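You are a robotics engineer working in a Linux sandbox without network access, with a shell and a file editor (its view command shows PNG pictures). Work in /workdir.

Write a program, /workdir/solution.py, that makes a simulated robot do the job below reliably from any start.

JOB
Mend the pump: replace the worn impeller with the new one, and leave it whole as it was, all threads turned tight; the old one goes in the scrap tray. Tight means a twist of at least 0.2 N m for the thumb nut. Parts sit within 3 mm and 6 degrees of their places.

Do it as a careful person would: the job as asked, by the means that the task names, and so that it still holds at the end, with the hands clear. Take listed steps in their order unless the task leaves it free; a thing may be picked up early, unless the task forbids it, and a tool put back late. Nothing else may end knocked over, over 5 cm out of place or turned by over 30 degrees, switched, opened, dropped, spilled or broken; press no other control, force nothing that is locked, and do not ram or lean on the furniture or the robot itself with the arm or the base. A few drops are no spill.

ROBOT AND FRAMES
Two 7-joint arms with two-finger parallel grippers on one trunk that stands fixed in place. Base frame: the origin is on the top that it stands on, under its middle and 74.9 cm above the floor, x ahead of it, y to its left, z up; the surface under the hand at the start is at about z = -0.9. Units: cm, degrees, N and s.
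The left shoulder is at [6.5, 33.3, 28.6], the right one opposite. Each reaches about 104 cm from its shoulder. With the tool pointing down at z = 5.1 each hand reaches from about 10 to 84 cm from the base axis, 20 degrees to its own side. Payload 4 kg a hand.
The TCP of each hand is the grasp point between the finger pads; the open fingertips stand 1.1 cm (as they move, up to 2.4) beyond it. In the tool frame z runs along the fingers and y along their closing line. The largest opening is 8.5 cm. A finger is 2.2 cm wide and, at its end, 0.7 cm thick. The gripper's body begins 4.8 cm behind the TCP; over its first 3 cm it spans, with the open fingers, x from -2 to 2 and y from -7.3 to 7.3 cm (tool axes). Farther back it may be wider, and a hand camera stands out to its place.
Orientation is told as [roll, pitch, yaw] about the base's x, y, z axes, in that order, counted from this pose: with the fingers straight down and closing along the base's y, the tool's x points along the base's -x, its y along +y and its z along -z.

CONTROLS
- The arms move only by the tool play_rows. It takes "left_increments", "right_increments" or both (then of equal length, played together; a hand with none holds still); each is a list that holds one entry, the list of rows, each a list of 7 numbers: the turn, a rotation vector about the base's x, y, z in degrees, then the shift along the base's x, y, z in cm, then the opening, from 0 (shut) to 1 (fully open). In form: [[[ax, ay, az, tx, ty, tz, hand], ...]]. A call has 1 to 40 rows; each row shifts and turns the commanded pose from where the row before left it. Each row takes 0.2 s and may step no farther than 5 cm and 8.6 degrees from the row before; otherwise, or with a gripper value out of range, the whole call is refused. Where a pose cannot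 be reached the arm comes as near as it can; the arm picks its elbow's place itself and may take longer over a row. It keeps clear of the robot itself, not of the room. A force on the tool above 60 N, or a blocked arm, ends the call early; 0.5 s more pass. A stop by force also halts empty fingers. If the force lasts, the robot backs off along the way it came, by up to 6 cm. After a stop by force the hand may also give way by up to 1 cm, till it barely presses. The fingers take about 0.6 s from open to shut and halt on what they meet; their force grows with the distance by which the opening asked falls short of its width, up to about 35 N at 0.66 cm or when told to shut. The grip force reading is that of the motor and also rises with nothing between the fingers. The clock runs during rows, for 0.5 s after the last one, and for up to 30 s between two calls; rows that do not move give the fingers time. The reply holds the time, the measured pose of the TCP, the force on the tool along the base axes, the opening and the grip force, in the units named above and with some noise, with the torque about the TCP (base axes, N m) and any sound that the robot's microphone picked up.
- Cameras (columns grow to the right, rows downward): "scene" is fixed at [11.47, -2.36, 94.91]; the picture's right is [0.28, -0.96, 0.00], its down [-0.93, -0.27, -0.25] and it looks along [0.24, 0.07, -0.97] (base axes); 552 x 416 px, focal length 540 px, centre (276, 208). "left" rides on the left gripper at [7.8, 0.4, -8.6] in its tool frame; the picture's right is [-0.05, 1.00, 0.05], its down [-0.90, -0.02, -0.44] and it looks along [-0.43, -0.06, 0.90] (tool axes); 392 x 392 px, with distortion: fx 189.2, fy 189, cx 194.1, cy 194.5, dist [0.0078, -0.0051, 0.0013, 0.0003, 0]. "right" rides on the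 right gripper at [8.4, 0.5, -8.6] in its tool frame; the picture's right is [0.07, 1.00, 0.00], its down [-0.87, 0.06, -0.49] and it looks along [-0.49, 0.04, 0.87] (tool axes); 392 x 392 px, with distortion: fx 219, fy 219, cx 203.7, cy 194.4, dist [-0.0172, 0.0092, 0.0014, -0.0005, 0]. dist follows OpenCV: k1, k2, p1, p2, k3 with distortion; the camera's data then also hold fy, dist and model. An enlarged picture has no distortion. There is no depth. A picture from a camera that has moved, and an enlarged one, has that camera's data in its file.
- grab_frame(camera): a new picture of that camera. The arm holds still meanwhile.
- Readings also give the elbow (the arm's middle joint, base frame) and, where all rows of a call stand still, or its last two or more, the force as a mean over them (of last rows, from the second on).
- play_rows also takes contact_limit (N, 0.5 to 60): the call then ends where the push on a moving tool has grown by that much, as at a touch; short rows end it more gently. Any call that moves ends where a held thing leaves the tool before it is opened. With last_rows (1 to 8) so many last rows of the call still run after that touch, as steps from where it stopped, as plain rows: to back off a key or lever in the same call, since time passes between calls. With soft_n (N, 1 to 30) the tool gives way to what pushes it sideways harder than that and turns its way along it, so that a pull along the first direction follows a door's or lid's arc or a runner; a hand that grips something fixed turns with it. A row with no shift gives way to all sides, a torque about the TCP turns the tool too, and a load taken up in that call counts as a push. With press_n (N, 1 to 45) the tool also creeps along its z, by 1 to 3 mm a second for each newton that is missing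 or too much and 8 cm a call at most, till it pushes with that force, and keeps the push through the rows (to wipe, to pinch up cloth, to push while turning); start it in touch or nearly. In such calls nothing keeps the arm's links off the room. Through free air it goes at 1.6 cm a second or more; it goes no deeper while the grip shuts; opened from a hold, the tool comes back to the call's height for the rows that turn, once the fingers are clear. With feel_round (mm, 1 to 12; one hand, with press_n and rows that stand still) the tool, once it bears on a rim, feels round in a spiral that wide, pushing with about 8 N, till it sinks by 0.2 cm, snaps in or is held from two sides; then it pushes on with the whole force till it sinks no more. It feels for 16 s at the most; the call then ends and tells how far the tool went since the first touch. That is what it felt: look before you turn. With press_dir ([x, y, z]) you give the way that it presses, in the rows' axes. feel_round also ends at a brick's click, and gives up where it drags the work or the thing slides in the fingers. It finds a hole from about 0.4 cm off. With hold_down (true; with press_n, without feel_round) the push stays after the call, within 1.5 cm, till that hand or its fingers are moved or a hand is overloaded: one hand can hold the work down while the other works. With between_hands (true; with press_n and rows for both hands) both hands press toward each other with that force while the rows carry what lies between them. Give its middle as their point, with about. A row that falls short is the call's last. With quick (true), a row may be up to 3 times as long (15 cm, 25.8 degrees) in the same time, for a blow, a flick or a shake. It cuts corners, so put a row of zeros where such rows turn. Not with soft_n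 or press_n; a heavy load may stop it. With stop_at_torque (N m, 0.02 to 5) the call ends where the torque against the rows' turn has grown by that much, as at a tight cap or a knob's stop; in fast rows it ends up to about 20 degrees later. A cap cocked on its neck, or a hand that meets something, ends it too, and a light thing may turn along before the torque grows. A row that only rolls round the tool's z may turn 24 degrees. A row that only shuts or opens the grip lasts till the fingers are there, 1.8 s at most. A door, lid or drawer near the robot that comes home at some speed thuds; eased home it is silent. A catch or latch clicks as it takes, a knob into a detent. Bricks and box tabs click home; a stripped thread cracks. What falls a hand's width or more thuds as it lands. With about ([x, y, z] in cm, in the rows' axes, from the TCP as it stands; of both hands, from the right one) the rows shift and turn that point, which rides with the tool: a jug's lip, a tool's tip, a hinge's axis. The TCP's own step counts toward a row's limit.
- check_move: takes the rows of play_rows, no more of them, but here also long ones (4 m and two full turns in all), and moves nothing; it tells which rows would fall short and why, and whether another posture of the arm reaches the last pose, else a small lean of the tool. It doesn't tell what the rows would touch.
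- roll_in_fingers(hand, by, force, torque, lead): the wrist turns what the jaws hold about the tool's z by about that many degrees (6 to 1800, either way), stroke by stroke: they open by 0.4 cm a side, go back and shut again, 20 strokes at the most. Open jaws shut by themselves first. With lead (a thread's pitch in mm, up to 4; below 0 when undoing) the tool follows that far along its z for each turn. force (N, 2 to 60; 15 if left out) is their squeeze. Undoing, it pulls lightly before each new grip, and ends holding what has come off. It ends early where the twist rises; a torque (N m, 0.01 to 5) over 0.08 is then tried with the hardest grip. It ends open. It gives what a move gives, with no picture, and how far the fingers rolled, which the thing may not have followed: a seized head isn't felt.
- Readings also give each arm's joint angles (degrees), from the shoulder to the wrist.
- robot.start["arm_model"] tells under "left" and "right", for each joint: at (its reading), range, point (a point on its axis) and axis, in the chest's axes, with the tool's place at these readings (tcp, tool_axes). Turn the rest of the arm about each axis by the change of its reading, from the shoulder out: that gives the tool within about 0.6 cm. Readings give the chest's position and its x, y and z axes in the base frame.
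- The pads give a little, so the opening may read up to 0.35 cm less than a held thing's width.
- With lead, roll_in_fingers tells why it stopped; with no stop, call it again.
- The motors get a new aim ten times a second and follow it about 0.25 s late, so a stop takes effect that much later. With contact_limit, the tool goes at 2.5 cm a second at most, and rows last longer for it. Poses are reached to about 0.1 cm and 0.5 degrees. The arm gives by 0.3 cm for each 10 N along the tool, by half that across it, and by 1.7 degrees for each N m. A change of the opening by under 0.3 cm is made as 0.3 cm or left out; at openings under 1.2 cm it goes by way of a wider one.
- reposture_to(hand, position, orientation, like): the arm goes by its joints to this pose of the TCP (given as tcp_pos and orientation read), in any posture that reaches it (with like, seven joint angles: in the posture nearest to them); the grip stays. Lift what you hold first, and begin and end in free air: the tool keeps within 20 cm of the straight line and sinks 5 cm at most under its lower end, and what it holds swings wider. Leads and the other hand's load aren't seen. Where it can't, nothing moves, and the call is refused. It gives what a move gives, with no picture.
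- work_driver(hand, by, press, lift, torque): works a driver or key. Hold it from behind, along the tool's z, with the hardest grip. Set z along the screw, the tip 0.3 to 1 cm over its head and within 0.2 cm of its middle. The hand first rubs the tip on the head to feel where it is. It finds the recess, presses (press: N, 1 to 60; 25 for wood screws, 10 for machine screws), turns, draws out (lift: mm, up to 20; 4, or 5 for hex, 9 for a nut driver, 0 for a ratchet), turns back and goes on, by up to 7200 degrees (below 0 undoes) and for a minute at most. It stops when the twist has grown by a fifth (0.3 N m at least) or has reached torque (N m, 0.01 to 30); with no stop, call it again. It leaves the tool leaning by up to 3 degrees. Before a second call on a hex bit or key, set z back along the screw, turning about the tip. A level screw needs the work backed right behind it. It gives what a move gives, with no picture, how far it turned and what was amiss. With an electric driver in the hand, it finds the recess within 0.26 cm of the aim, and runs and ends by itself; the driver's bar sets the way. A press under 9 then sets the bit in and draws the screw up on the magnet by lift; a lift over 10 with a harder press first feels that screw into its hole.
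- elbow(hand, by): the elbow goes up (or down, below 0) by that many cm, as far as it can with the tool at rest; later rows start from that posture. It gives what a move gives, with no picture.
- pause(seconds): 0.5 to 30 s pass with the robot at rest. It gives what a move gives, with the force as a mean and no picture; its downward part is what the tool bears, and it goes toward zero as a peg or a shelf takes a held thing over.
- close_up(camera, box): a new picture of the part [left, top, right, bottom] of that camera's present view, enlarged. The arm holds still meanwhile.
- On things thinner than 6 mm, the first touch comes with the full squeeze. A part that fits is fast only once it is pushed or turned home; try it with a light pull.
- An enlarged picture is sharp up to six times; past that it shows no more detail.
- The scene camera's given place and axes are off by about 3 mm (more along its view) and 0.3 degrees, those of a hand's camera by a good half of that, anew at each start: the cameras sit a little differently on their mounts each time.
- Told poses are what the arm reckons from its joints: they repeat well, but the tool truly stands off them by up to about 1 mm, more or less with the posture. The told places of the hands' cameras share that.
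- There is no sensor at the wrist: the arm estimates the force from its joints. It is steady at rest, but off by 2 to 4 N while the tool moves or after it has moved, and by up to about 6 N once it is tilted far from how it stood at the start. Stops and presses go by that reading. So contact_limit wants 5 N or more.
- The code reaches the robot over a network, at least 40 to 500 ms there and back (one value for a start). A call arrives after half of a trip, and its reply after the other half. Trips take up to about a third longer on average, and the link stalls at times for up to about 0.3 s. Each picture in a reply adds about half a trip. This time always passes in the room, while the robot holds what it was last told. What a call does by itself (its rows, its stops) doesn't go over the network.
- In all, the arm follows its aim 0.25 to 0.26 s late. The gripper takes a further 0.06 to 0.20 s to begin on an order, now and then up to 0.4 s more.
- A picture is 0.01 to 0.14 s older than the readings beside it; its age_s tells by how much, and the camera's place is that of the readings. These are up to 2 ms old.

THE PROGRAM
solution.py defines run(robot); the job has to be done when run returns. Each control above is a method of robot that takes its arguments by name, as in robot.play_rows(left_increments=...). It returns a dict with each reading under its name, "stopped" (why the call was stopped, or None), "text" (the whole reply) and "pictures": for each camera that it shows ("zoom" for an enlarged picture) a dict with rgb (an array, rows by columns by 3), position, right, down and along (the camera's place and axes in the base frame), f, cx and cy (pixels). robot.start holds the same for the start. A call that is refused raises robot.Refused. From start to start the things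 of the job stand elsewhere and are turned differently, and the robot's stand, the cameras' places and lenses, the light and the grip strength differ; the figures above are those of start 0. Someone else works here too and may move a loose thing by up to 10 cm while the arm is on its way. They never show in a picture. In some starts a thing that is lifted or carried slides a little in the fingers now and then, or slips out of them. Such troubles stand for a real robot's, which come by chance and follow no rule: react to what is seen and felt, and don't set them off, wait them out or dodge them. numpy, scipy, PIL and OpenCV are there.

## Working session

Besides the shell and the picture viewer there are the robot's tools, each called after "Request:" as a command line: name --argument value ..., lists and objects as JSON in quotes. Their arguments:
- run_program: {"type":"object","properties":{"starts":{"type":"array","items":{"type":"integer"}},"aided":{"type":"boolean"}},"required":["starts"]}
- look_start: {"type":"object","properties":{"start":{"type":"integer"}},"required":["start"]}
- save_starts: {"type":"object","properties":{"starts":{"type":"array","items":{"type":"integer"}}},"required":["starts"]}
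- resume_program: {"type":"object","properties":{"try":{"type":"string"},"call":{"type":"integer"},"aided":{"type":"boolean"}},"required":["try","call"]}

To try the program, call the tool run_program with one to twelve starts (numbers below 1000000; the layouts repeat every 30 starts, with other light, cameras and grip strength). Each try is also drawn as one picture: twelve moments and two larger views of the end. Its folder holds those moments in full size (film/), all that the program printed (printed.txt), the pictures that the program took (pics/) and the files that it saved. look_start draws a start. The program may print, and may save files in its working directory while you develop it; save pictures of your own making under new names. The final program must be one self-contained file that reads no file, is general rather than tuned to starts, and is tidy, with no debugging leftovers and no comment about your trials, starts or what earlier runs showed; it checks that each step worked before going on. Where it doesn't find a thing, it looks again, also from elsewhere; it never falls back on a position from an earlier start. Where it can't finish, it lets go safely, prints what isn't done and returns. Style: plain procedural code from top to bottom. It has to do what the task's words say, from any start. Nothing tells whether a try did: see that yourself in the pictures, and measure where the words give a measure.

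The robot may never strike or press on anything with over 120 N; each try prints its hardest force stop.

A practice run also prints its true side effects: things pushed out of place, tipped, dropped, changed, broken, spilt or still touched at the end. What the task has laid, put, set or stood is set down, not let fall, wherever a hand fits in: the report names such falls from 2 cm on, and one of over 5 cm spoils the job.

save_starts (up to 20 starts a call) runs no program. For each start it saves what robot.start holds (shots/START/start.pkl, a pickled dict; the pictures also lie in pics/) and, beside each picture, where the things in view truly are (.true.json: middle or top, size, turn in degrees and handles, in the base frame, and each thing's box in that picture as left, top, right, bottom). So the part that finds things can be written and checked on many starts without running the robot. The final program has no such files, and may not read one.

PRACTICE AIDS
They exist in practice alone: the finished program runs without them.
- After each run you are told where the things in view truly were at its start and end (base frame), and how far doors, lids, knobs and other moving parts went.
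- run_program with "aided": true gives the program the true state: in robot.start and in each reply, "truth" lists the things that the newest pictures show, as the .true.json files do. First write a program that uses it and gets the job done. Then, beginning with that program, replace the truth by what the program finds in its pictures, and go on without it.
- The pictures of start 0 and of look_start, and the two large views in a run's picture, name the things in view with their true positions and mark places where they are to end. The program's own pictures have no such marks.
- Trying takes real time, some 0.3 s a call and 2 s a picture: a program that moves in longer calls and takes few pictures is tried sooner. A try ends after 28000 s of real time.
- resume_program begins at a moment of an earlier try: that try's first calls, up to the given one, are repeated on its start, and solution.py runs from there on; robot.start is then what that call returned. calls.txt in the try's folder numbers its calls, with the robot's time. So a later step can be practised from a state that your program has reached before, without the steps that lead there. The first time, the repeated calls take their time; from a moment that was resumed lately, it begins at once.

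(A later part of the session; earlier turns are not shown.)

Request:
run_program --starts '[69,71,72,74,78,79,80,82,83,84,85,86]'

```text
start 69: the program ran to its end; ended at 1433 s after 657 calls; force stops 0; side effects: none; picture: runs/029_start69/film.png
truly, at the start (base frame, cm): impeller middle [24.0, 20.0, 1.1], turned 73.0 degrees; inlet ring middle [32.7, 10.6, 9.3], turned -78.0 degrees; pump cover middle [32.7, 10.6, 12.2], turned -78.0 degrees; thumb nut middle [31.2, 17.3, 10.5], turned 27.0 degrees; thumb nut middle [34.1, 4.0, 10.5], turned 52.0 degrees; scrap top [40.2, -5.2, 0.2], turned -93.0 degrees; heel balm tube middle [34.7, 42.2, 6.9], turned -106.0 degrees; scrap tray middle [40.2, -5.2, 1.3], turned -93.0 degrees; leaflet middle [60.1, 9.7, 13.4], turned -78.0 degrees
truly, at the end (base frame, cm): worn impeller middle [40.8, -5.1, 1.4], turned 120.0 degrees; scrap top [40.2, -5.2, 0.2], turned -93.0 degrees; scrap tray middle [40.2, -5.2, 1.3], turned -93.0 degrees; leaflet middle [60.1, 9.7, 13.4], turned -78.0 degrees
The pump is mended.

start 71: the program ran to its end; ended at 1371 s after 659 calls; force stops 0; side effects: none; picture: runs/029_start71/film.png
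truly, at the start (base frame, cm): impeller middle [21.0, 7.2, 0.8], turned 167.0 degrees; inlet ring middle [27.8, 16.2, 9.4], turned -79.0 degrees; pump cover middle [27.8, 16.2, 12.4], turned -79.0 degrees; retaining cap middle [27.8, 16.2, 10.5], turned -79.0 degrees; thumb nut middle [26.4, 23.1, 10.6], turned -79.0 degrees; thumb nut middle [29.2, 9.2, 10.6], turned 6.0 degrees; worn impeller middle [27.8, 16.2, 8.3], turned -79.0 degrees; scrap top [36.3, -14.7, -0.1], turned -78.0 degrees; hair mousse can middle [33.4, 37.6, 9.0], turned 129.0 degrees; leaflet middle [58.6, 30.6, 13.9], turned -75.0 degrees; silk wash bottle middle [59.0, -5.0, 11.0], turned -164.0 degrees; scrap tray middle [36.3, -14.7, 1.0], turned -78.0 degrees
truly, at the end (base frame, cm): impeller middle [27.8, 16.1, 8.3], turned -78.0 degrees; inlet ring middle [27.7, 16.2, 9.4], turned -79.0 degrees; pump cover middle [27.8, 16.3, 12.4], turned -79.0 degrees; thumb nut middle [26.4, 23.1, 10.6], turned -123.0 degrees; thumb nut middle [29.2, 9.2, 10.6], turned -111.0 degrees; worn impeller middle [36.8, -14.7, 1.2], turned -60.0 degrees; scrap top [36.3, -14.7, -0.1], turned -78.0 degrees; scrap tray middle [36.3, -14.7, 1.0], turned -78.0 degrees; silk wash bottle middle [59.0, -5.0, 11.0], turned -164.0 degrees; laundry detergent middle [67.3, -26.3, 13.9], turned 7.0 degrees
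The pump is mended.

start 72: the program ran to its end; ended at 1524 s after 796 calls; force stops 0; side effects: none; picture: runs/029_start72/film.png
truly, at the start (base frame, cm): impeller middle [14.1, 20.8, 1.1], turned 133.0 degrees; inlet ring middle [25.7, 2.6, 9.3], turned -82.0 degrees; pump cover middle [25.7, 2.5, 12.1], turned -82.0 degrees; retaining cap middle [25.7, 2.6, 10.3], turned -82.0 degrees; thumb nut middle [24.8, 9.2, 10.5], turned 176.0 degrees; thumb nut middle [26.6, -4.1, 10.4], turned -82.0 degrees; worn impeller middle [25.7, 2.6, 8.2], turned -82.0 degrees; scrap top [23.3, -13.5, 0.3], turned 166.0 degrees; silk wash bottle middle [36.1, 19.0, 11.3], turned -68.0 degrees; leaflet middle [58.5, -4.7, 12.2], turned -63.0 degrees; scrap tray middle [23.3, -13.5, 1.5], turned 166.0 degrees
truly, at the end (base frame, cm): impeller middle [25.7, 2.5, 8.3], turned 157.0 degrees; inlet ring middle [25.6, 2.6, 9.3], turned -86.0 degrees; pump cover middle [25.7, 2.6, 12.1], turned -82.0 degrees; retaining cap middle [25.7, 2.6, 10.3], turned -76.0 degrees; thumb nut middle [24.8, 9.2, 10.4], turned -79.0 degrees; thumb nut middle [26.6, -4.1, 10.4], turned 97.0 degrees; worn impeller middle [23.4, -14.1, 1.5], turned -144.0 degrees; scrap top [23.3, -13.5, 0.3], turned 166.0 degrees; scrap tray middle [23.3, -13.5, 1.5], turned 166.0 degrees; silk wash bottle middle [36.1, 19.0, 11.3], turned -68.0 degrees; leaflet middle [58.5, -4.7, 12.2], turned -63.0 degrees
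Trying to fit the cap: the fingers met something on their way to the cap.
Trying to fit the cover: the cover isn't where it was.
The pump is mended.

start 74: the program ran to its end; ended at 1467 s after 704 calls; force stops 0; side effects: none; picture: runs/029_start74/film.png
truly, at the start (base frame, cm): impeller middle [13.0, 17.8, 0.8], turned -12.0 degrees; inlet ring middle [24.5, 1.2, 9.5], turned -98.0 degrees; pump cover middle [24.5, 1.2, 12.5], turned -98.0 degrees; retaining cap middle [24.5, 1.2, 10.6], turned -98.0 degrees; thumb nut middle [25.5, 8.3, 10.7], turned -98.0 degrees; thumb nut middle [23.5, -5.9, 10.7], turned 131.0 degrees; worn impeller middle [24.5, 1.2, 8.4], turned -98.0 degrees; scrap top [13.3, -20.3, 0.0], turned -80.0 degrees; leaflet middle [48.4, -4.1, 12.5], turned -107.0 degrees; washing powder box middle [55.3, 37.4, 11.3], turned -127.0 degrees
truly, at the end (base frame, cm): impeller middle [24.5, 1.2, 8.4], turned 82.0 degrees; inlet ring middle [24.5, 1.3, 9.5], turned -98.0 degrees; pump cover middle [24.5, 1.3, 12.5], turned -98.0 degrees; retaining cap middle [24.5, 1.2, 10.6], turned -99.0 degrees; thumb nut middle [25.5, 8.3, 10.7], turned 120.0 degrees; thumb nut middle [23.5, -5.9, 10.7], turned -134.0 degrees; worn impeller middle [13.5, -20.2, 1.2], turned -120.0 degrees; scrap top [13.3, -20.3, 0.0], turned -80.0 degrees; scrap tray middle [13.3, -20.3, 1.2], turned -80.0 degrees; leaflet middle [48.4, -4.1, 12.5], turned -107.0 degrees; washing powder box middle [55.3, 37.4, 11.3], turned -127.0 degrees
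Trying to take off the worn impeller: the part slipped out of the fingers.
The pump is mended.

start 78: the program ran to its end; ended at 1155 s after 582 calls; force stops 0; side effects: none; picture: runs/029_start78/film.png
truly, at the start (base frame, cm): impeller middle [31.5, 25.0, 0.7], turned -115.0 degrees; inlet ring middle [32.5, 11.8, 9.0], turned -90.0 degrees; pump cover middle [32.5, 11.8, 11.9], turned -90.0 degrees; thumb nut middle [32.5, 18.6, 10.2], turned -130.0 degrees; thumb nut middle [32.5, 4.9, 10.2], turned 13.0 degrees; scrap top [31.5, -18.7, -0.1], turned -108.0 degrees; leaflet middle [58.2, 12.1, 12.3], turned -111.0 degrees; scrap tray middle [31.5, -18.7, 1.0], turned -108.0 degrees; silk wash bottle middle [53.3, -29.9, 10.9], turned -161.0 degrees
truly, at the end (base frame, cm): inlet ring middle [32.4, 11.9, 9.0], turned -90.0 degrees; pump cover middle [32.4, 11.9, 11.9], turned -90.0 degrees; retaining cap middle [32.5, 11.8, 10.0], turned -88.0 degrees; thumb nut middle [32.5, 18.6, 10.1], turned -66.0 degrees; thumb nut middle [32.5, 4.9, 10.1], turned -112.0 degrees; worn impeller middle [31.5, -18.7, 1.1], turned -90.0 degrees; scrap top [31.5, -18.7, -0.1], turned -108.0 degrees; scrap tray middle [31.5, -18.7, 1.0], turned -108.0 degrees; silk wash bottle middle [53.3, -29.9, 10.9], turned -161.0 degrees; leaflet middle [58.2, 12.1, 12.3], turned -111.0 degrees
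The pump is mended.

start 79: the program ran to its end; ended at 1403 s after 688 calls; force stops 0; side effects: none; picture: runs/029_start79/film.png
truly, at the start (base frame, cm): impeller middle [27.0, 24.7, 1.0], turned 148.0 degrees; inlet ring middle [30.5, -2.7, 9.4], turned -80.0 degrees; pump cover middle [30.5, -2.7, 12.4], turned -80.0 degrees; thumb nut middle [29.3, 4.1, 10.6], turned -80.0 degrees; thumb nut middle [31.6, -9.5, 10.6], turned -80.0 degrees; scrap top [41.2, -21.0, 0.2], turned 45.0 degrees; leaflet middle [61.0, -5.9, 14.0], turned -74.0 degrees; scrap tray middle [41.2, -21.0, 1.3], turned 45.0 degrees
truly, at the end (base frame, cm): impeller middle [30.5, -2.8, 8.4], turned -140.0 degrees; inlet ring middle [30.4, -2.7, 9.4], turned -80.0 degrees; pump cover middle [30.4, -2.7, 12.4], turned -80.0 degrees; thumb nut middle [29.3, 4.1, 10.6], turned -143.0 degrees; thumb nut middle [31.6, -9.5, 10.6], turned -164.0 degrees; worn impeller middle [41.4, -20.7, 1.4], turned 120.0 degrees; scrap top [41.2, -21.0, 0.2], turned 45.0 degrees; scrap tray middle [41.2, -21.0, 1.3], turned 45.0 degrees; leaflet middle [61.0, -5.9, 14.0], turned -74.0 degrees
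Trying to take off the worn impeller: the part slipped out of the fingers.
The pump is mended.

start 80: the program ran to its end; ended at 1405 s after 735 calls; force stops 0; side effects: none; picture: runs/029_start80/film.png
truly, at the start (base frame, cm): impeller middle [14.1, 9.3, 0.7], turned -36.0 degrees; inlet ring middle [26.7, -2.4, 9.5], turned -104.0 degrees; pump cover middle [26.7, -2.4, 12.5], turned -104.0 degrees; retaining cap middle [26.7, -2.4, 10.6], turned -104.0 degrees; thumb nut middle [28.4, 4.6, 10.8], turned -63.0 degrees; thumb nut middle [24.9, -9.4, 10.7], turned 43.0 degrees; worn impeller middle [26.7, -2.4, 8.3], turned -104.0 degrees; scrap top [20.1, -21.8, -0.2], turned 159.0 degrees; small spray bottle middle [29.1, 17.6, 10.7], turned 78.0 degrees; leaflet middle [51.5, 1.3, 13.7], turned -93.0 degrees; scrap tray middle [20.1, -21.8, 1.0], turned 159.0 degrees
truly, at the end (base frame, cm): inlet ring middle [26.6, -2.4, 9.5], turned -99.0 degrees; pump cover middle [26.6, -2.4, 12.5], turned -104.0 degrees; thumb nut middle [36.6, 26.8, 0.8], turned -6.0 degrees; thumb nut middle [35.1, -31.1, 0.3], turned -15.0 degrees; worn impeller middle [21.0, -22.5, 1.1], turned -60.0 degrees; scrap top [20.1, -21.8, -0.2], turned 159.0 degrees; small spray bottle middle [29.1, 17.6, 10.7], turned 78.0 degrees; scrap tray middle [20.1, -21.8, 1.0], turned 159.0 degrees; leaflet middle [51.5, 1.3, 13.7], turned -93.0 degrees
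Trying to fit the second nut: the part slipped out of the fingers.
Trying to fit the second nut: the second nut isn't recognised from near.
Trying to fit the second nut: the second nut isn't recognised from near.
Not done: fit the second nut; fit the first nut; see the worn impeller in the tray.

start 82: the program ran to its end; ended at 1549 s after 711 calls; force stops 0; side effects: none; picture: runs/029_start82/film.png
truly, at the start (base frame, cm): impeller middle [31.7, 17.4, 1.1], turned 146.0 degrees; inlet ring middle [26.7, 4.1, 9.8], turned -83.0 degrees; pump cover middle [26.7, 4.1, 12.8], turned -83.0 degrees; retaining cap middle [26.7, 4.1, 10.9], turned -83.0 degrees; thumb nut middle [25.8, 11.2, 11.0], turned -83.0 degrees; thumb nut middle [27.5, -3.0, 11.0], turned -83.0 degrees; worn impeller middle [26.7, 4.1, 8.7], turned -83.0 degrees; scrap top [25.5, -14.5, 0.3], turned 170.0 degrees; leaflet middle [55.1, 11.8, 12.6], turned -78.0 degrees; hair mousse can middle [35.4, 43.6, 9.3], turned -157.0 degrees; scrap tray middle [25.5, -14.5, 1.5], turned 170.0 degrees
truly, at the end (base frame, cm): impeller middle [26.7, 4.1, 8.7], turned 97.0 degrees; inlet ring middle [26.7, 4.1, 9.8], turned -84.0 degrees; pump cover middle [26.7, 4.2, 12.8], turned -83.0 degrees; thumb nut middle [25.8, 11.2, 11.0], turned 99.0 degrees; thumb nut middle [27.5, -3.0, 11.0], turned -59.0 degrees; worn impeller middle [26.5, -15.0, 1.5], turned -149.0 degrees; scrap top [25.6, -14.6, 0.3], turned 170.0 degrees; scrap tray middle [25.6, -14.6, 1.5], turned 170.0 degrees; hair mousse can middle [35.4, 43.6, 9.3], turned -157.0 degrees
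The pump is mended.

start 83: the program ran to its end; ended at 1632 s after 776 calls; force stops 0; side effects: none; picture: runs/029_start83/film.png
truly, at the start (base frame, cm): impeller middle [39.4, 22.0, 0.9], turned -75.0 degrees; inlet ring middle [36.5, 0.4, 9.0], turned -100.0 degrees; pump cover middle [36.5, 0.4, 11.8], turned -100.0 degrees; thumb nut middle [37.7, 7.0, 10.2], turned 91.0 degrees; thumb nut middle [35.4, -6.2, 10.3], turned -19.0 degrees; scrap top [18.6, -5.6, 0.1], turned -162.0 degrees; heel balm tube middle [35.6, -18.9, 6.7], turned -108.0 degrees; washing powder box middle [57.0, 40.4, 11.4], turned -44.0 degrees; leaflet middle [60.8, -2.3, 14.0], turned -103.0 degrees; scrap tray middle [18.6, -5.6, 1.2], turned -162.0 degrees
truly, at the end (base frame, cm): impeller middle [36.5, 0.4, 8.0], turned -160.0 degrees; inlet ring middle [36.5, 0.4, 9.0], turned 111.0 degrees; pump cover middle [36.5, 0.4, 11.8], turned -100.0 degrees; thumb nut middle [37.7, 7.0, 10.1], turned 78.0 degrees; thumb nut middle [35.4, -6.2, 10.1], turned -97.0 degrees; worn impeller middle [18.5, -6.0, 1.3], turned -120.0 degrees; scrap top [18.6, -5.6, 0.1], turned -162.0 degrees; scrap tray middle [18.6, -5.6, 1.2], turned -162.0 degrees; heel balm tube middle [35.7, -18.9, 6.7], turned -107.0 degrees; washing powder box middle [57.0, 40.4, 11.4], turned -44.0 degrees
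Trying to take off the ring: the ring isn't where it was.
The pump is mended.

start 84: the program ran to its end; ended at 1738 s after 793 calls; force stops 0; side effects: none; picture: runs/029_start84/film.png
truly, at the start (base frame, cm): impeller middle [21.8, 28.2, 0.2], turned 52.0 degrees; inlet ring middle [33.1, 3.5, 8.0], turned -79.0 degrees; pump cover middle [33.1, 3.5, 10.7], turned -79.0 degrees; retaining cap middle [33.1, 3.5, 8.9], turned -79.0 degrees; thumb nut middle [31.9, 9.8, 9.0], turned -79.0 degrees; thumb nut middle [34.3, -2.7, 9.2], turned 63.0 degrees; worn impeller middle [33.1, 3.5, 7.0], turned -79.0 degrees; scrap top [46.9, -18.7, -0.5], turned -54.0 degrees; small spray bottle middle [40.7, 27.7, 10.3], turned 142.0 degrees; leaflet middle [65.4, 13.3, 11.5], turned -86.0 degrees; scrap tray middle [46.9, -18.7, 0.5], turned -54.0 degrees
truly, at the end (base frame, cm): impeller middle [33.1, 3.6, 7.0], turned 41.0 degrees; inlet ring middle [33.1, 3.6, 8.0], turned -80.0 degrees; pump cover middle [33.1, 3.6, 10.7], turned -80.0 degrees; retaining cap middle [33.1, 3.5, 8.9], turned -123.0 degrees; thumb nut middle [31.9, 9.8, 9.0], turned -168.0 degrees; thumb nut middle [34.3, -2.7, 9.0], turned -120.0 degrees; worn impeller middle [46.3, -18.8, 0.6], turned 179.0 degrees; scrap top [46.9, -18.7, -0.5], turned -54.0 degrees; scrap tray middle [46.9, -18.7, 0.5], turned -54.0 degrees; leaflet middle [65.4, 13.3, 11.5], turned -86.0 degrees
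Trying to fit the new impeller: the right arm fell short.
Trying to fit the cap: the fingers didn't get the cap.
The pump is mended.

start 85: the program ran to its end; ended at 1351 s after 774 calls; force stops 0; side effects: none; picture: runs/029_start85/film.png
truly, at the start (base frame, cm): impeller middle [37.4, 21.3, 1.1], turned -159.0 degrees; inlet ring middle [33.6, 3.6, 8.9], turned -97.0 degrees; pump cover middle [33.6, 3.6, 11.7], turned -97.0 degrees; thumb nut middle [34.5, 10.0, 10.0], turned -97.0 degrees; thumb nut middle [32.8, -2.8, 10.1], turned 6.0 degrees; scrap top [26.7, -17.6, 0.4], turned -94.0 degrees; scrap tray middle [26.7, -17.6, 1.5], turned -94.0 degrees; leaflet middle [63.9, -0.5, 12.6], turned -101.0 degrees
truly, at the end (base frame, cm): impeller middle [33.6, 3.6, 8.0], turned 83.0 degrees; inlet ring middle [33.8, 3.6, 8.9], turned -97.0 degrees; pump cover middle [33.6, 3.6, 11.7], turned -97.0 degrees; thumb nut middle [34.5, 10.0, 10.0], turned -132.0 degrees; thumb nut middle [32.8, -2.8, 10.0], turned -108.0 degrees; worn impeller middle [26.6, -17.6, 1.5], turned -120.0 degrees; scrap top [26.7, -17.6, 0.4], turned -94.0 degrees; scrap tray middle [26.7, -17.6, 1.5], turned -94.0 degrees; heel balm tube middle [41.5, -38.5, 7.0], turned -173.0 degrees
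The pump is mended.

start 86: the program ran to its end; ended at 893 s after 427 calls; force stops 0; side effects: none; picture: runs/029_start86/film.png
truly, at the start (base frame, cm): impeller middle [12.5, 8.0, 0.8], turned -159.0 degrees; inlet ring middle [28.6, 3.7, 9.1], turned -87.0 degrees; pump cover middle [28.6, 3.7, 12.1], turned -87.0 degrees; thumb nut middle [28.2, 10.6, 10.5], turned -96.0 degrees; thumb nut middle [29.0, -3.1, 10.4], turned -14.0 degrees; scrap top [22.3, -22.2, 0.0], turned -93.0 degrees; hair mousse can middle [41.4, -10.9, 9.0], turned -120.0 degrees; leaflet middle [60.3, 3.7, 13.6], turned -74.0 degrees; scrap tray middle [22.3, -22.2, 1.2], turned -93.0 degrees
truly, at the end (base frame, cm): impeller middle [12.5, 8.0, 0.8], turned -159.0 degrees; inlet ring middle [43.0, -27.0, 0.6], turned -120.0 degrees; pump cover middle [43.0, -27.0, 3.6], turned -120.0 degrees; retaining cap middle [9.7, 15.2, 0.5], turned -147.0 degrees; thumb nut middle [42.0, -0.9, 0.4], turned -142.0 degrees; thumb nut middle [20.0, -7.0, 0.4], turned -41.0 degrees; worn impeller middle [28.6, 3.7, 8.1], turned -87.0 degrees; scrap top [22.3, -22.2, 0.0], turned -93.0 degrees
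Trying to take off the cap: the part slipped out of the fingers.
Trying to take off the cap: the cap isn't where it was.
Trying to take off the cap: the cap isn't where it was.
Not done: take off the cap; take off the worn impeller; fit the new impeller; fit the cap; fit the ring; fit the cover; fit the se
```

```bash
cd /workdir && python3 dev/scan.py 029
```

```text
69 cover>ta rests 0.86 || cover>ta top 0.88
71 worn impeller>tr learn (0.16 0.00 -0.02) 0.98 0.45
72 cover>pu look table (0.00 0.34) 0.09 || first nut>pu feel 0.67
74 worn impeller>tr learn (0.01 -0.03 -0.01) 0.99 0.49 || new impeller>pu look table (-0.31 -0.02) 0.94 || second nut>pu feel 0.60
78 cover>ta rests 0.95 || cover>ta top 0.93 || new impeller>pu look table (0.32 -0.19) 0.95 || new impeller>pu feel 2.99 || second nut>pu feel 0.35
79 
80 cover>ta rests 1.21 || ring>ta hold (-0.19 0.10 -0.00) 0.57 | (0.00 0.01 -0.25) 0.03 1.10 SLID || new impeller>pu look table (-0.23 0.29) 0.96 || second nut>ta hold (-0.01 0.06 -0.00) 0.68 | (0.04 0.05 -0.09) 11.58 0.77 SLID || second nut>ta hold (-0.03 0.01 0.00) 0.71 | (-0.02 0.01 -0.04) 11.27 0.77 SLID
82 cover>ta hold (0.09 -0.00 -0.00) 0.23 | (0.02 -0.02 1.20) 0.64 1.02 SLID || worn impeller>tr hold (-0.01 -0.01 0.00) 0.74 | (-0.01 0.00 -0.16) 3.52 0.85 SLID || cap>pu feel 0.32 || second nut>pu feel 0.59
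83 first nut>ta ests -0.27 || cover>ta hold (0.05 0.07 0.00) 0.40 | (0.01 0.09 0.87) 0.67 1.00 SLID || ring>ta look pump (-1.45 0.06) 0.22 || new impeller>pu look table (0.15 0.30) 0.95 || first nut>pu hold (-0.19 0.01 0.00) 0.68 | (0.06 -0.00 -0.28) 0.72 1.01 SLID
84 new impeller>pu look table (-0.03 0.39) 1.03 || cover>pu feel 0.01
85 
86 cover>ta rests 0.92 || cover>ta top 0.93 || cap>ta look astray (-0.21 -0.13) 0.34 || cap>ta look astray (-0.22 -0.19) 0.27
{'look': [0.09, 0.72, 0.96], 'learn': [0.45, 0.58, 0.92], 'hold': [0.74, 0.77, 0.93]}
```

```bash
cd /workdir && wc -l src/*.py && cat src/a_head.py src/b_vision.py
```

```text
  114 src/a_head.py
  193 src/b_vision.py
  176 src/c_motion.py
  273 src/d_map.py
  239 src/e_look.py
  495 src/f_job.py
 1490 total
"""Mend the pump: take it apart, swap the impeller and build it up again.

Lengths are in cm and angles in degrees. A part's pose is the middle of its
foot and a rotation. Part sizes are nominal; the true scale is measured.
"""
from itertools import combinations, product
from types import SimpleNamespace

import cv2
import numpy as np
from scipy import ndimage
from scipy.spatial.transform import Rotation

UP = np.array([0.0, 0.0, 1.0])
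FINGERS_DOWN = np.diag([-1.0, 1.0, -1.0])
SIDE = {"left": 1, "right": -1}
OTHER = {"left": "right", "right": "left"}
FULL_OPENING = 8.5
UPPER_ARM, FOREARM, WRIST_TO_TCP = 42.1, 31.4, 31.0
NEAREST, FARTHEST = 26.5, 72.3      # wrist from shoulder
STRONG_WITHIN = 44.0                # farther from the shoulder the arm lifts less
STIFFNESS = 22.0                    # of the arm, N per cm
STEEPEST = 58                       # lean of the tool over the table
TALLEST = 31.0                      # of the things that stand about
HIGHEST = 43.0                      # for the TCP: shelves may hang overhead
CELLS = np.dstack(np.mgrid[-12.0:116, -70.0:71])    # x and y on the map of the table

STUD = 6.35                         # from the pump's axis
PUMP_HEIGHT = 14.39
TRAY_FLOOR = 0.4
RING_UNDER = 0.87                   # how far the ring reaches below the cover
COVER_EYE_POINTS = 80               # edge points on the ends of the cover's ears
PITCH, THREAD = 0.08, 0.48
STROKE = 96                         # of the wrist on a nut
PUSH_FITS = ("cap", "impeller")
SMALL = ("nut", "cap")
PUSH = 42.0                         # N, more than the tightest push fit takes
TIGHT = 0.35                        # N m, with a margin over the 0.2 asked for
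ATTEMPTS = 3

# profile: half section (radius, height); edges: its corners that show as circles;
# grip: the width that the fingers hold and the height down to which they reach;
# under: the same for fingers that come from its foot; rests: the tilts at which it can lie;
# seat: height of its foot in the pump; entry: how far above the seat it first meets the pump;
# period: the turn after which it sits the same way.
SHAPES = {
    "nut": SimpleNamespace(
        profile=[(.3, 0), (.69, 0), (.69, .42), (1.16, .42), (1.25, .58), (1.24, 1.39),
                 (1.16, 1.5), (.3, 1.49)],
        edges=[0, 1, 2, 4, 5, 6, 7], radius=1.25, height=1.5, grip=(2.5, .3), under=(2.5, 1.4),
        rests=(0, 90, 180), seat=9.17, entry=1.05, period=180),
    "cover": SimpleNamespace(
        profile=[(2.4, 0), (3.95, 0), (3.95, .42), (2.73, .5), (2.72, 2.41), (1.4, 3.33),
                 (1.4, 5.15), (1.51, 5.25), (1.51, 5.58), (1.43, 5.69), (1.05, 5.69),
                 (1.05, 3.1), (2.4, 2.2)],
        edges=[0, 1, 2, 3, 4, 5, 8, 9, 10], radius=3.95, height=5.69, grip=(3.02, 3.55), under=None,
        rests=(0, 115, 180), seat=8.7, entry=1.55, period=360),
    "ring": SimpleNamespace(
        profile=[(3, 0), (3.25, 0), (3.25, .6), (3.92, .6), (3.93, .85), (2.25, .9),
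                 (2.24, 1.9), (2.15, 2), (1.84, 2), (1.84, .62), (3, .6)],
        edges=[0, 1, 3, 4, 5, 7, 8, 9], radius=3.95, height=2, grip=(4.5, 1.03), under=(6.5, .55),
        rests=(0, 180), seat=7.83, entry=.65, period=360),
    "cap": SimpleNamespace(
        profile=[(.42, 0), (.88, 0), (.88, 1.35), (.7, 1.51), (0, 1.51), (0, 1), (.42, 1)],
        edges=[0, 1, 2, 3], radius=.9, height=1.5, grip=(1.75, .2), under=(1.75, 1.4),
        rests=(0, 90, 180), seat=9.03, entry=.85, period=360),
    "impeller": SimpleNamespace(
        profile=[(.42, 0), (2.52, 0), (2.52, .25), (.88, .25), (.88, 2.17), (.84, 2.27),
                 (.39, 2.26)],
        edges=[0, 1, 2, 4, 6], radius=2.55, height=2.25, grip=(1.75, 1.35), under=(5.04, 1),
        rests=(0, 145, 180), seat=6.72, entry=3.15, period=60),
}


# ---------------------------------------------------------------- geometry

def turn(vector):
    return Rotation.from_rotvec(vector, degrees=True).as_matrix()


def spin(yaw):
    return turn([0, 0, yaw])


def heading(vector):
    return np.degrees(np.arctan2(vector[1], vector[0]))


def wrap(angle, period=360):
    return (angle + period / 2) % period - period / 2


def tilt_of(rot):
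    return np.degrees(np.arccos(np.clip(rot[2, 2], -1, 1)))


def lean_and_yaw(rot):
    """Split a rotation into a yaw and then a lean (a level rotation vector)."""
    axis = np.cross(UP, rot[:, 2])
    size = np.linalg.norm(axis)
    lean = (axis / size if size > 1e-9 else np.array([1.0, 0, 0])) * tilt_of(rot)
    return lean, heading((turn(-lean) @ rot)[:, 0])


def tip_length(opening):
    """How far the fingertips stand beyond the TCP."""
    return np.sqrt(5.715 ** 2 - (opening / 2 - 0.6) ** 2) - 3.315


def require(condition, complaint):
    if not condition:
        raise RuntimeError(complaint)


# ------------------------------------------------------------------ vision

def project(view, points):
    """Pixel columns and rows of points; far outside for points behind the camera."""
    axes = np.array([view["right"], view["down"], view["along"]], np.float32)
    local = (np.asarray(points) - view["position"]).astype(np.float32) @ axes.T
    depth = np.maximum(local[..., 2], 1e-2)
    x, y = local[..., 0] / depth, local[..., 1] / depth
    if "dist" in view:
        r2 = np.minimum(x * x + y * y, 2.5)
        gain = 1 + view["dist"][0] * r2 + view["dist"][1] * r2 * r2
        x, y = x * gain, y * gain
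    u = np.clip(view["cx"] - 0.5 + view["f"] * x, -9999, 9999)
    v = np.clip(view["cy"] - 0.5 + view.get("fy", view["f"]) * y, -9999, 9999)
    return np.float32(u), np.float32(v)


def sample(image, view, points):
    """The image's values at a two-dimensional array of points; zero outside it."""
    return cv2.remap(np.float32(image), *project(view, points), cv2.INTER_LINEAR)


def edge_field(view, blur):
    """Edge strength and direction (as a doubled angle), evened out for contrast."""
    if "edges" not in view:
        image = cv2.GaussianBlur(np.sqrt(np.float32(view["rgb"]) + 10), (0, 0), 1.1)
        gx, gy = cv2.Sobel(image, -1, 1, 0) / 8, cv2.Sobel(image, -1, 0, 1) / 8
        xx, xy, yy = (gx * gx).sum(2), (gx * gy).sum(2), (gy * gy).sum(2)
        level = 2 * cv2.GaussianBlur(xx + yy, (0, 0), 3.3) + 0.07 ** 2
        view["edges"] = np.dstack([(xx - yy) / level, 2 * xy / level])
    if blur < 0.5:
        return view["edges"]
    return cv2.GaussianBlur(view["edges"], (0, 0), blur) * np.float32(np.hypot(1, blur / 1.2))


def arc(x, radius, height, start=0, span=360, count=48):
    angle = np.radians(start + span * (np.arange(count) + 0.5) / count)
    cos, sin = np.cos(angle), np.sin(angle)
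    return np.c_[x + radius * cos, radius * sin, height + 0 * cos, -sin, cos, 0 * cos]


def segment(start, end, count):
    start, end = np.array(start, float), np.array(end, float)
    along = np.tile((end - start) / np.linalg.norm(end - start), (count, 1))
    return np.c_[np.linspace(start, end, count + 2)[1:-1], along]


def outline(kind, eye):
    """Points and tangents of the edges that an eye sees, in the part's frame."""
    if kind == "closed pump":
        nuts = [np.array([x, 0, 0.52]) for x in (STUD, -STUD)]
        return np.vstack([outline("cover", eye)[:-COVER_EYE_POINTS]]
                         + [outline("nut", eye - at) + np.r_[at, 0, 0, 0] for at in nuts])
    shape = SHAPES[kind]
    lines = [arc(0, *shape.profile[i]) for i in shape.edges]
    for (r0, z0), (r1, z1) in zip(shape.profile, shape.profile[1:]):
        if abs(r0 - r1) < 0.02 and z1 - z0 > 0.8 and np.hypot(*eye[:2]) > 2 * r0:
            graze = np.degrees(np.arccos(r0 / np.hypot(*eye[:2])))
            for side in (graze, -graze):
                foot = spin(heading(eye) + side) @ [r0, 0, 0]
                lines.append(segment(foot + z0 * UP, foot + z1 * UP, 6))
    if kind == "impeller":
        lines += [segment(spin(a) @ [1, y, 1.2], spin(a) @ [2.5, y, 1.0], 6)
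                  for a in range(0, 360, 60) for y in (0.1, -0.1)]
    if kind == "cover":
        lines += [segment([x * 3.9, y, .45], [x * 5.7, y, .45], 10)
                  for x in (1, -1) for y in (0.82, -0.82)]
    lines = np.vstack(lines)
    solid = cv2.fillPoly(np.zeros((400, 300), np.uint8),
                         [np.int32(np.round(np.array(shape.profile) * 50)) + [0, 5]], 1)
    solid = cv2.erode(solid, np.ones((3, 3), np.uint8))
    rays = eye - lines[:, :3]
    rays /= np.linalg.norm(rays, axis=1)[:, None]
    way = lines[:, None, :3] + rays[:, None] * np.geomspace(0.06, 8, 50)[:, None]
    rows = np.clip(np.int32(way[..., 2] * 50 + 5.5), 0, 399)
    columns = np.clip(np.int32(np.hypot(way[..., 0], way[..., 1]) * 50 + 0.5), 0, 299)
    lines = lines[~solid[rows, columns].any(1)]
    if kind == "cover":
        count = COVER_EYE_POINTS // 4
        lines = np.vstack([lines, arc(STUD, .37, .5, count=count), arc(-STUD, .37, .5, count=count),
                           arc(STUD, 1, .45, -110, 220, count), arc(-STUD, 1, .45, 70, 220, count)])
    return lines


def seen_edges(view, kind, scale, pos, rot):
    """Edge points about pos that this view shows, and the field's value on a true edge."""
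    lines = outline(kind, rot.T @ (view["position"] - pos) / scale)
    points, tangents = scale * lines[:, :3] @ rot.T, lines[:, 3:] @ rot.T
    u, v = project(view, pos + points)
    u2, v2 = project(view, pos + points + 0.05 * tangents)
    angle = 2 * np.arctan2(v2 - v, u2 - u)
    rows, columns = view["rgb"].shape[:2]
    shown = (u > 2) & (u < columns - 3) & (v > 2) & (v < rows - 3)
    if "tool" in view:
        tcp, axes, opening = view["tool"]
        eye, ends = (view["position"] - tcp) @ axes, (pos + points - tcp) @ axes
        way = np.linspace(eye + 0 * ends, ends, 60)
        y = abs(way[..., 1]) - opening / 2
        shown &= ~((abs(way[..., 0]) < 1.15) & (y > -0.03) & (y < 1.3)
                   & (way[..., 2] < tip_length(opening))).any(0)
    return points[shown], -np.c_[np.cos(angle), np.sin(angle)][shown]


def agreement(view, field, points, expected):
    """For each row of points, how well they lie on edges of the right direction."""
    if len(expected) < 20:
        return np.zeros(len(points))
    return np.einsum("ijk,jk->i", sample(field, view, points), expected) / len(expected)


def pixels_per_cm(view, point):
    return view["f"] / max(1.0, (point - view["position"]) @ view["along"])


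def fit(views, kind, scale, pos, rot, shift, twist=(0, 0, 0), growth=0.0, axes=None):
    """Refine a pose by a shrinking random search.

    shift and twist (along axes) and growth are the expected errors of the
    position, the rotation and the scale.
    """
    axes = np.eye(3) if axes is None else axes
    random = np.random.default_rng(0)
    prior = np.r_[shift, twist, growth].astype(float)
    free = prior > 0
    middle = np.array([0, 0, SHAPES[kind].height / 2 if kind in SHAPES else 0]) * scale
    centre = pos + rot @ middle
    mean, spread = np.zeros(7), np.diag(prior[free] ** 2)
    for blur in (0.12, 0.06, 0.03, 0.012, 0):
        turned = turn(axes @ mean[3:6])
        now = centre + axes @ mean[:3] - turned @ rot @ middle
        edges = [seen_edges(view, kind, scale, now, turned @ rot) for view in views]
        fields = [edge_field(view, blur * pixels_per_cm(view, centre)) for view in views]
        for _ in range(4):
            tries = np.tile(mean, (200, 1))
            tries[1:, free] = random.multivariate_normal(mean[free], spread, 199)
            turns = turn(tries[:, 3:6] @ axes.T) * (1 + tries[:, 6, None, None])
            scores = np.zeros(len(tries))
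            centres = centre + tries[:, :3] @ axes.T
            for view, field, (points, expected) in zip(views, fields, edges):
                moved = (points @ turned - rot @ middle) @ turns.transpose(0, 2, 1)
                scores += agreement(view, field, moved + centres[:, None], expected) / len(views)
            order = np.argsort(0.004 * ((tries[:, free] / prior[free]) ** 2).sum(1) - scores)
            steps = tries[order[:20]][:, free] - mean[free]
            spread = 0.3 * spread + 0.8 * steps.T @ steps / len(steps)
            mean = tries[order[:10]].mean(0)
    rot = turn(axes @ mean[3:6]) @ rot
    return SimpleNamespace(pos=centre + axes @ mean[:3] - rot @ middle * (1 + mean[6]), rot=rot,
                           scale=scale * (1 + mean[6]), score=scores[order[0]])


def sweep(views, kind, scale, guesses, span, colour=None):
    """Poses, each shifted level to its best place within +-span; the best comes first.

    With a colour, which then counts too, the sweep is a coarse one.
    """
    step, count = (0.3, 70) if colour else (0.15, 1000)
    steps = np.linspace(-span, span, 2 * int(span / step) + 1)
    shifts = np.array([(x, y, 0) for x in steps for y in steps], np.float32)
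    fields = [np.dstack([edge_field(view, step / 2 * pixels_per_cm(view, guesses[0][0])),
                         cv2.blur(np.float32(colour_mask(view, colour)), (7, 7))]) for view in views]
    found = []
    for pos, rot in guesses:
        scores = 0
        for view, field in zip(views, fields):
            points, expected = seen_edges(view, kind, scale, pos, rot)
            some = slice(None, None, max(1, len(points) // count))
            expected = np.c_[expected, np.full(len(points), 0.5 * bool(colour))]
            scores += agreement(view, field, pos + shifts[:, None] + points[some], expected[some])
        found.append((scores.max(), pos + shifts[scores.argmax()], rot))
    return [each[1:] for each in sorted(found, key=lambda each: -each[0])]


def tint(view):
    """Log ratios red to green and green to blue, and the brightness."""
    image = cv2.GaussianBlur(np.float32(view["rgb"]), (0, 0), 0.8)
    logs = np.log(image + 8)
    return logs[..., 0] - logs[..., 1], logs[..., 1] - logs[..., 2], image.max(2)


def colour_mask(view, colour):
    red, green, light = tint(view)
    if colour == "red":
        least = np.clip(np.percentile(red, 70) + 0.3, 0.55, 0.85)
        return (red > least) & (green < red) & (light > 40)
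    if colour == "blue":
        return (red + green < -0.55) & (red < -0.15) & (light > 25)
    if colour == "yellow":
        return (green > 0.6) & (red > 0) & (red < 0.7) & (light > 60)
    if colour == "brown":
        return (red > 0.15) & (red < 0.8) & (green > 0) & (green < 0.6)
    return (abs(red) < 0.22) & (abs(green) < 0.25) & (light > 55)
```

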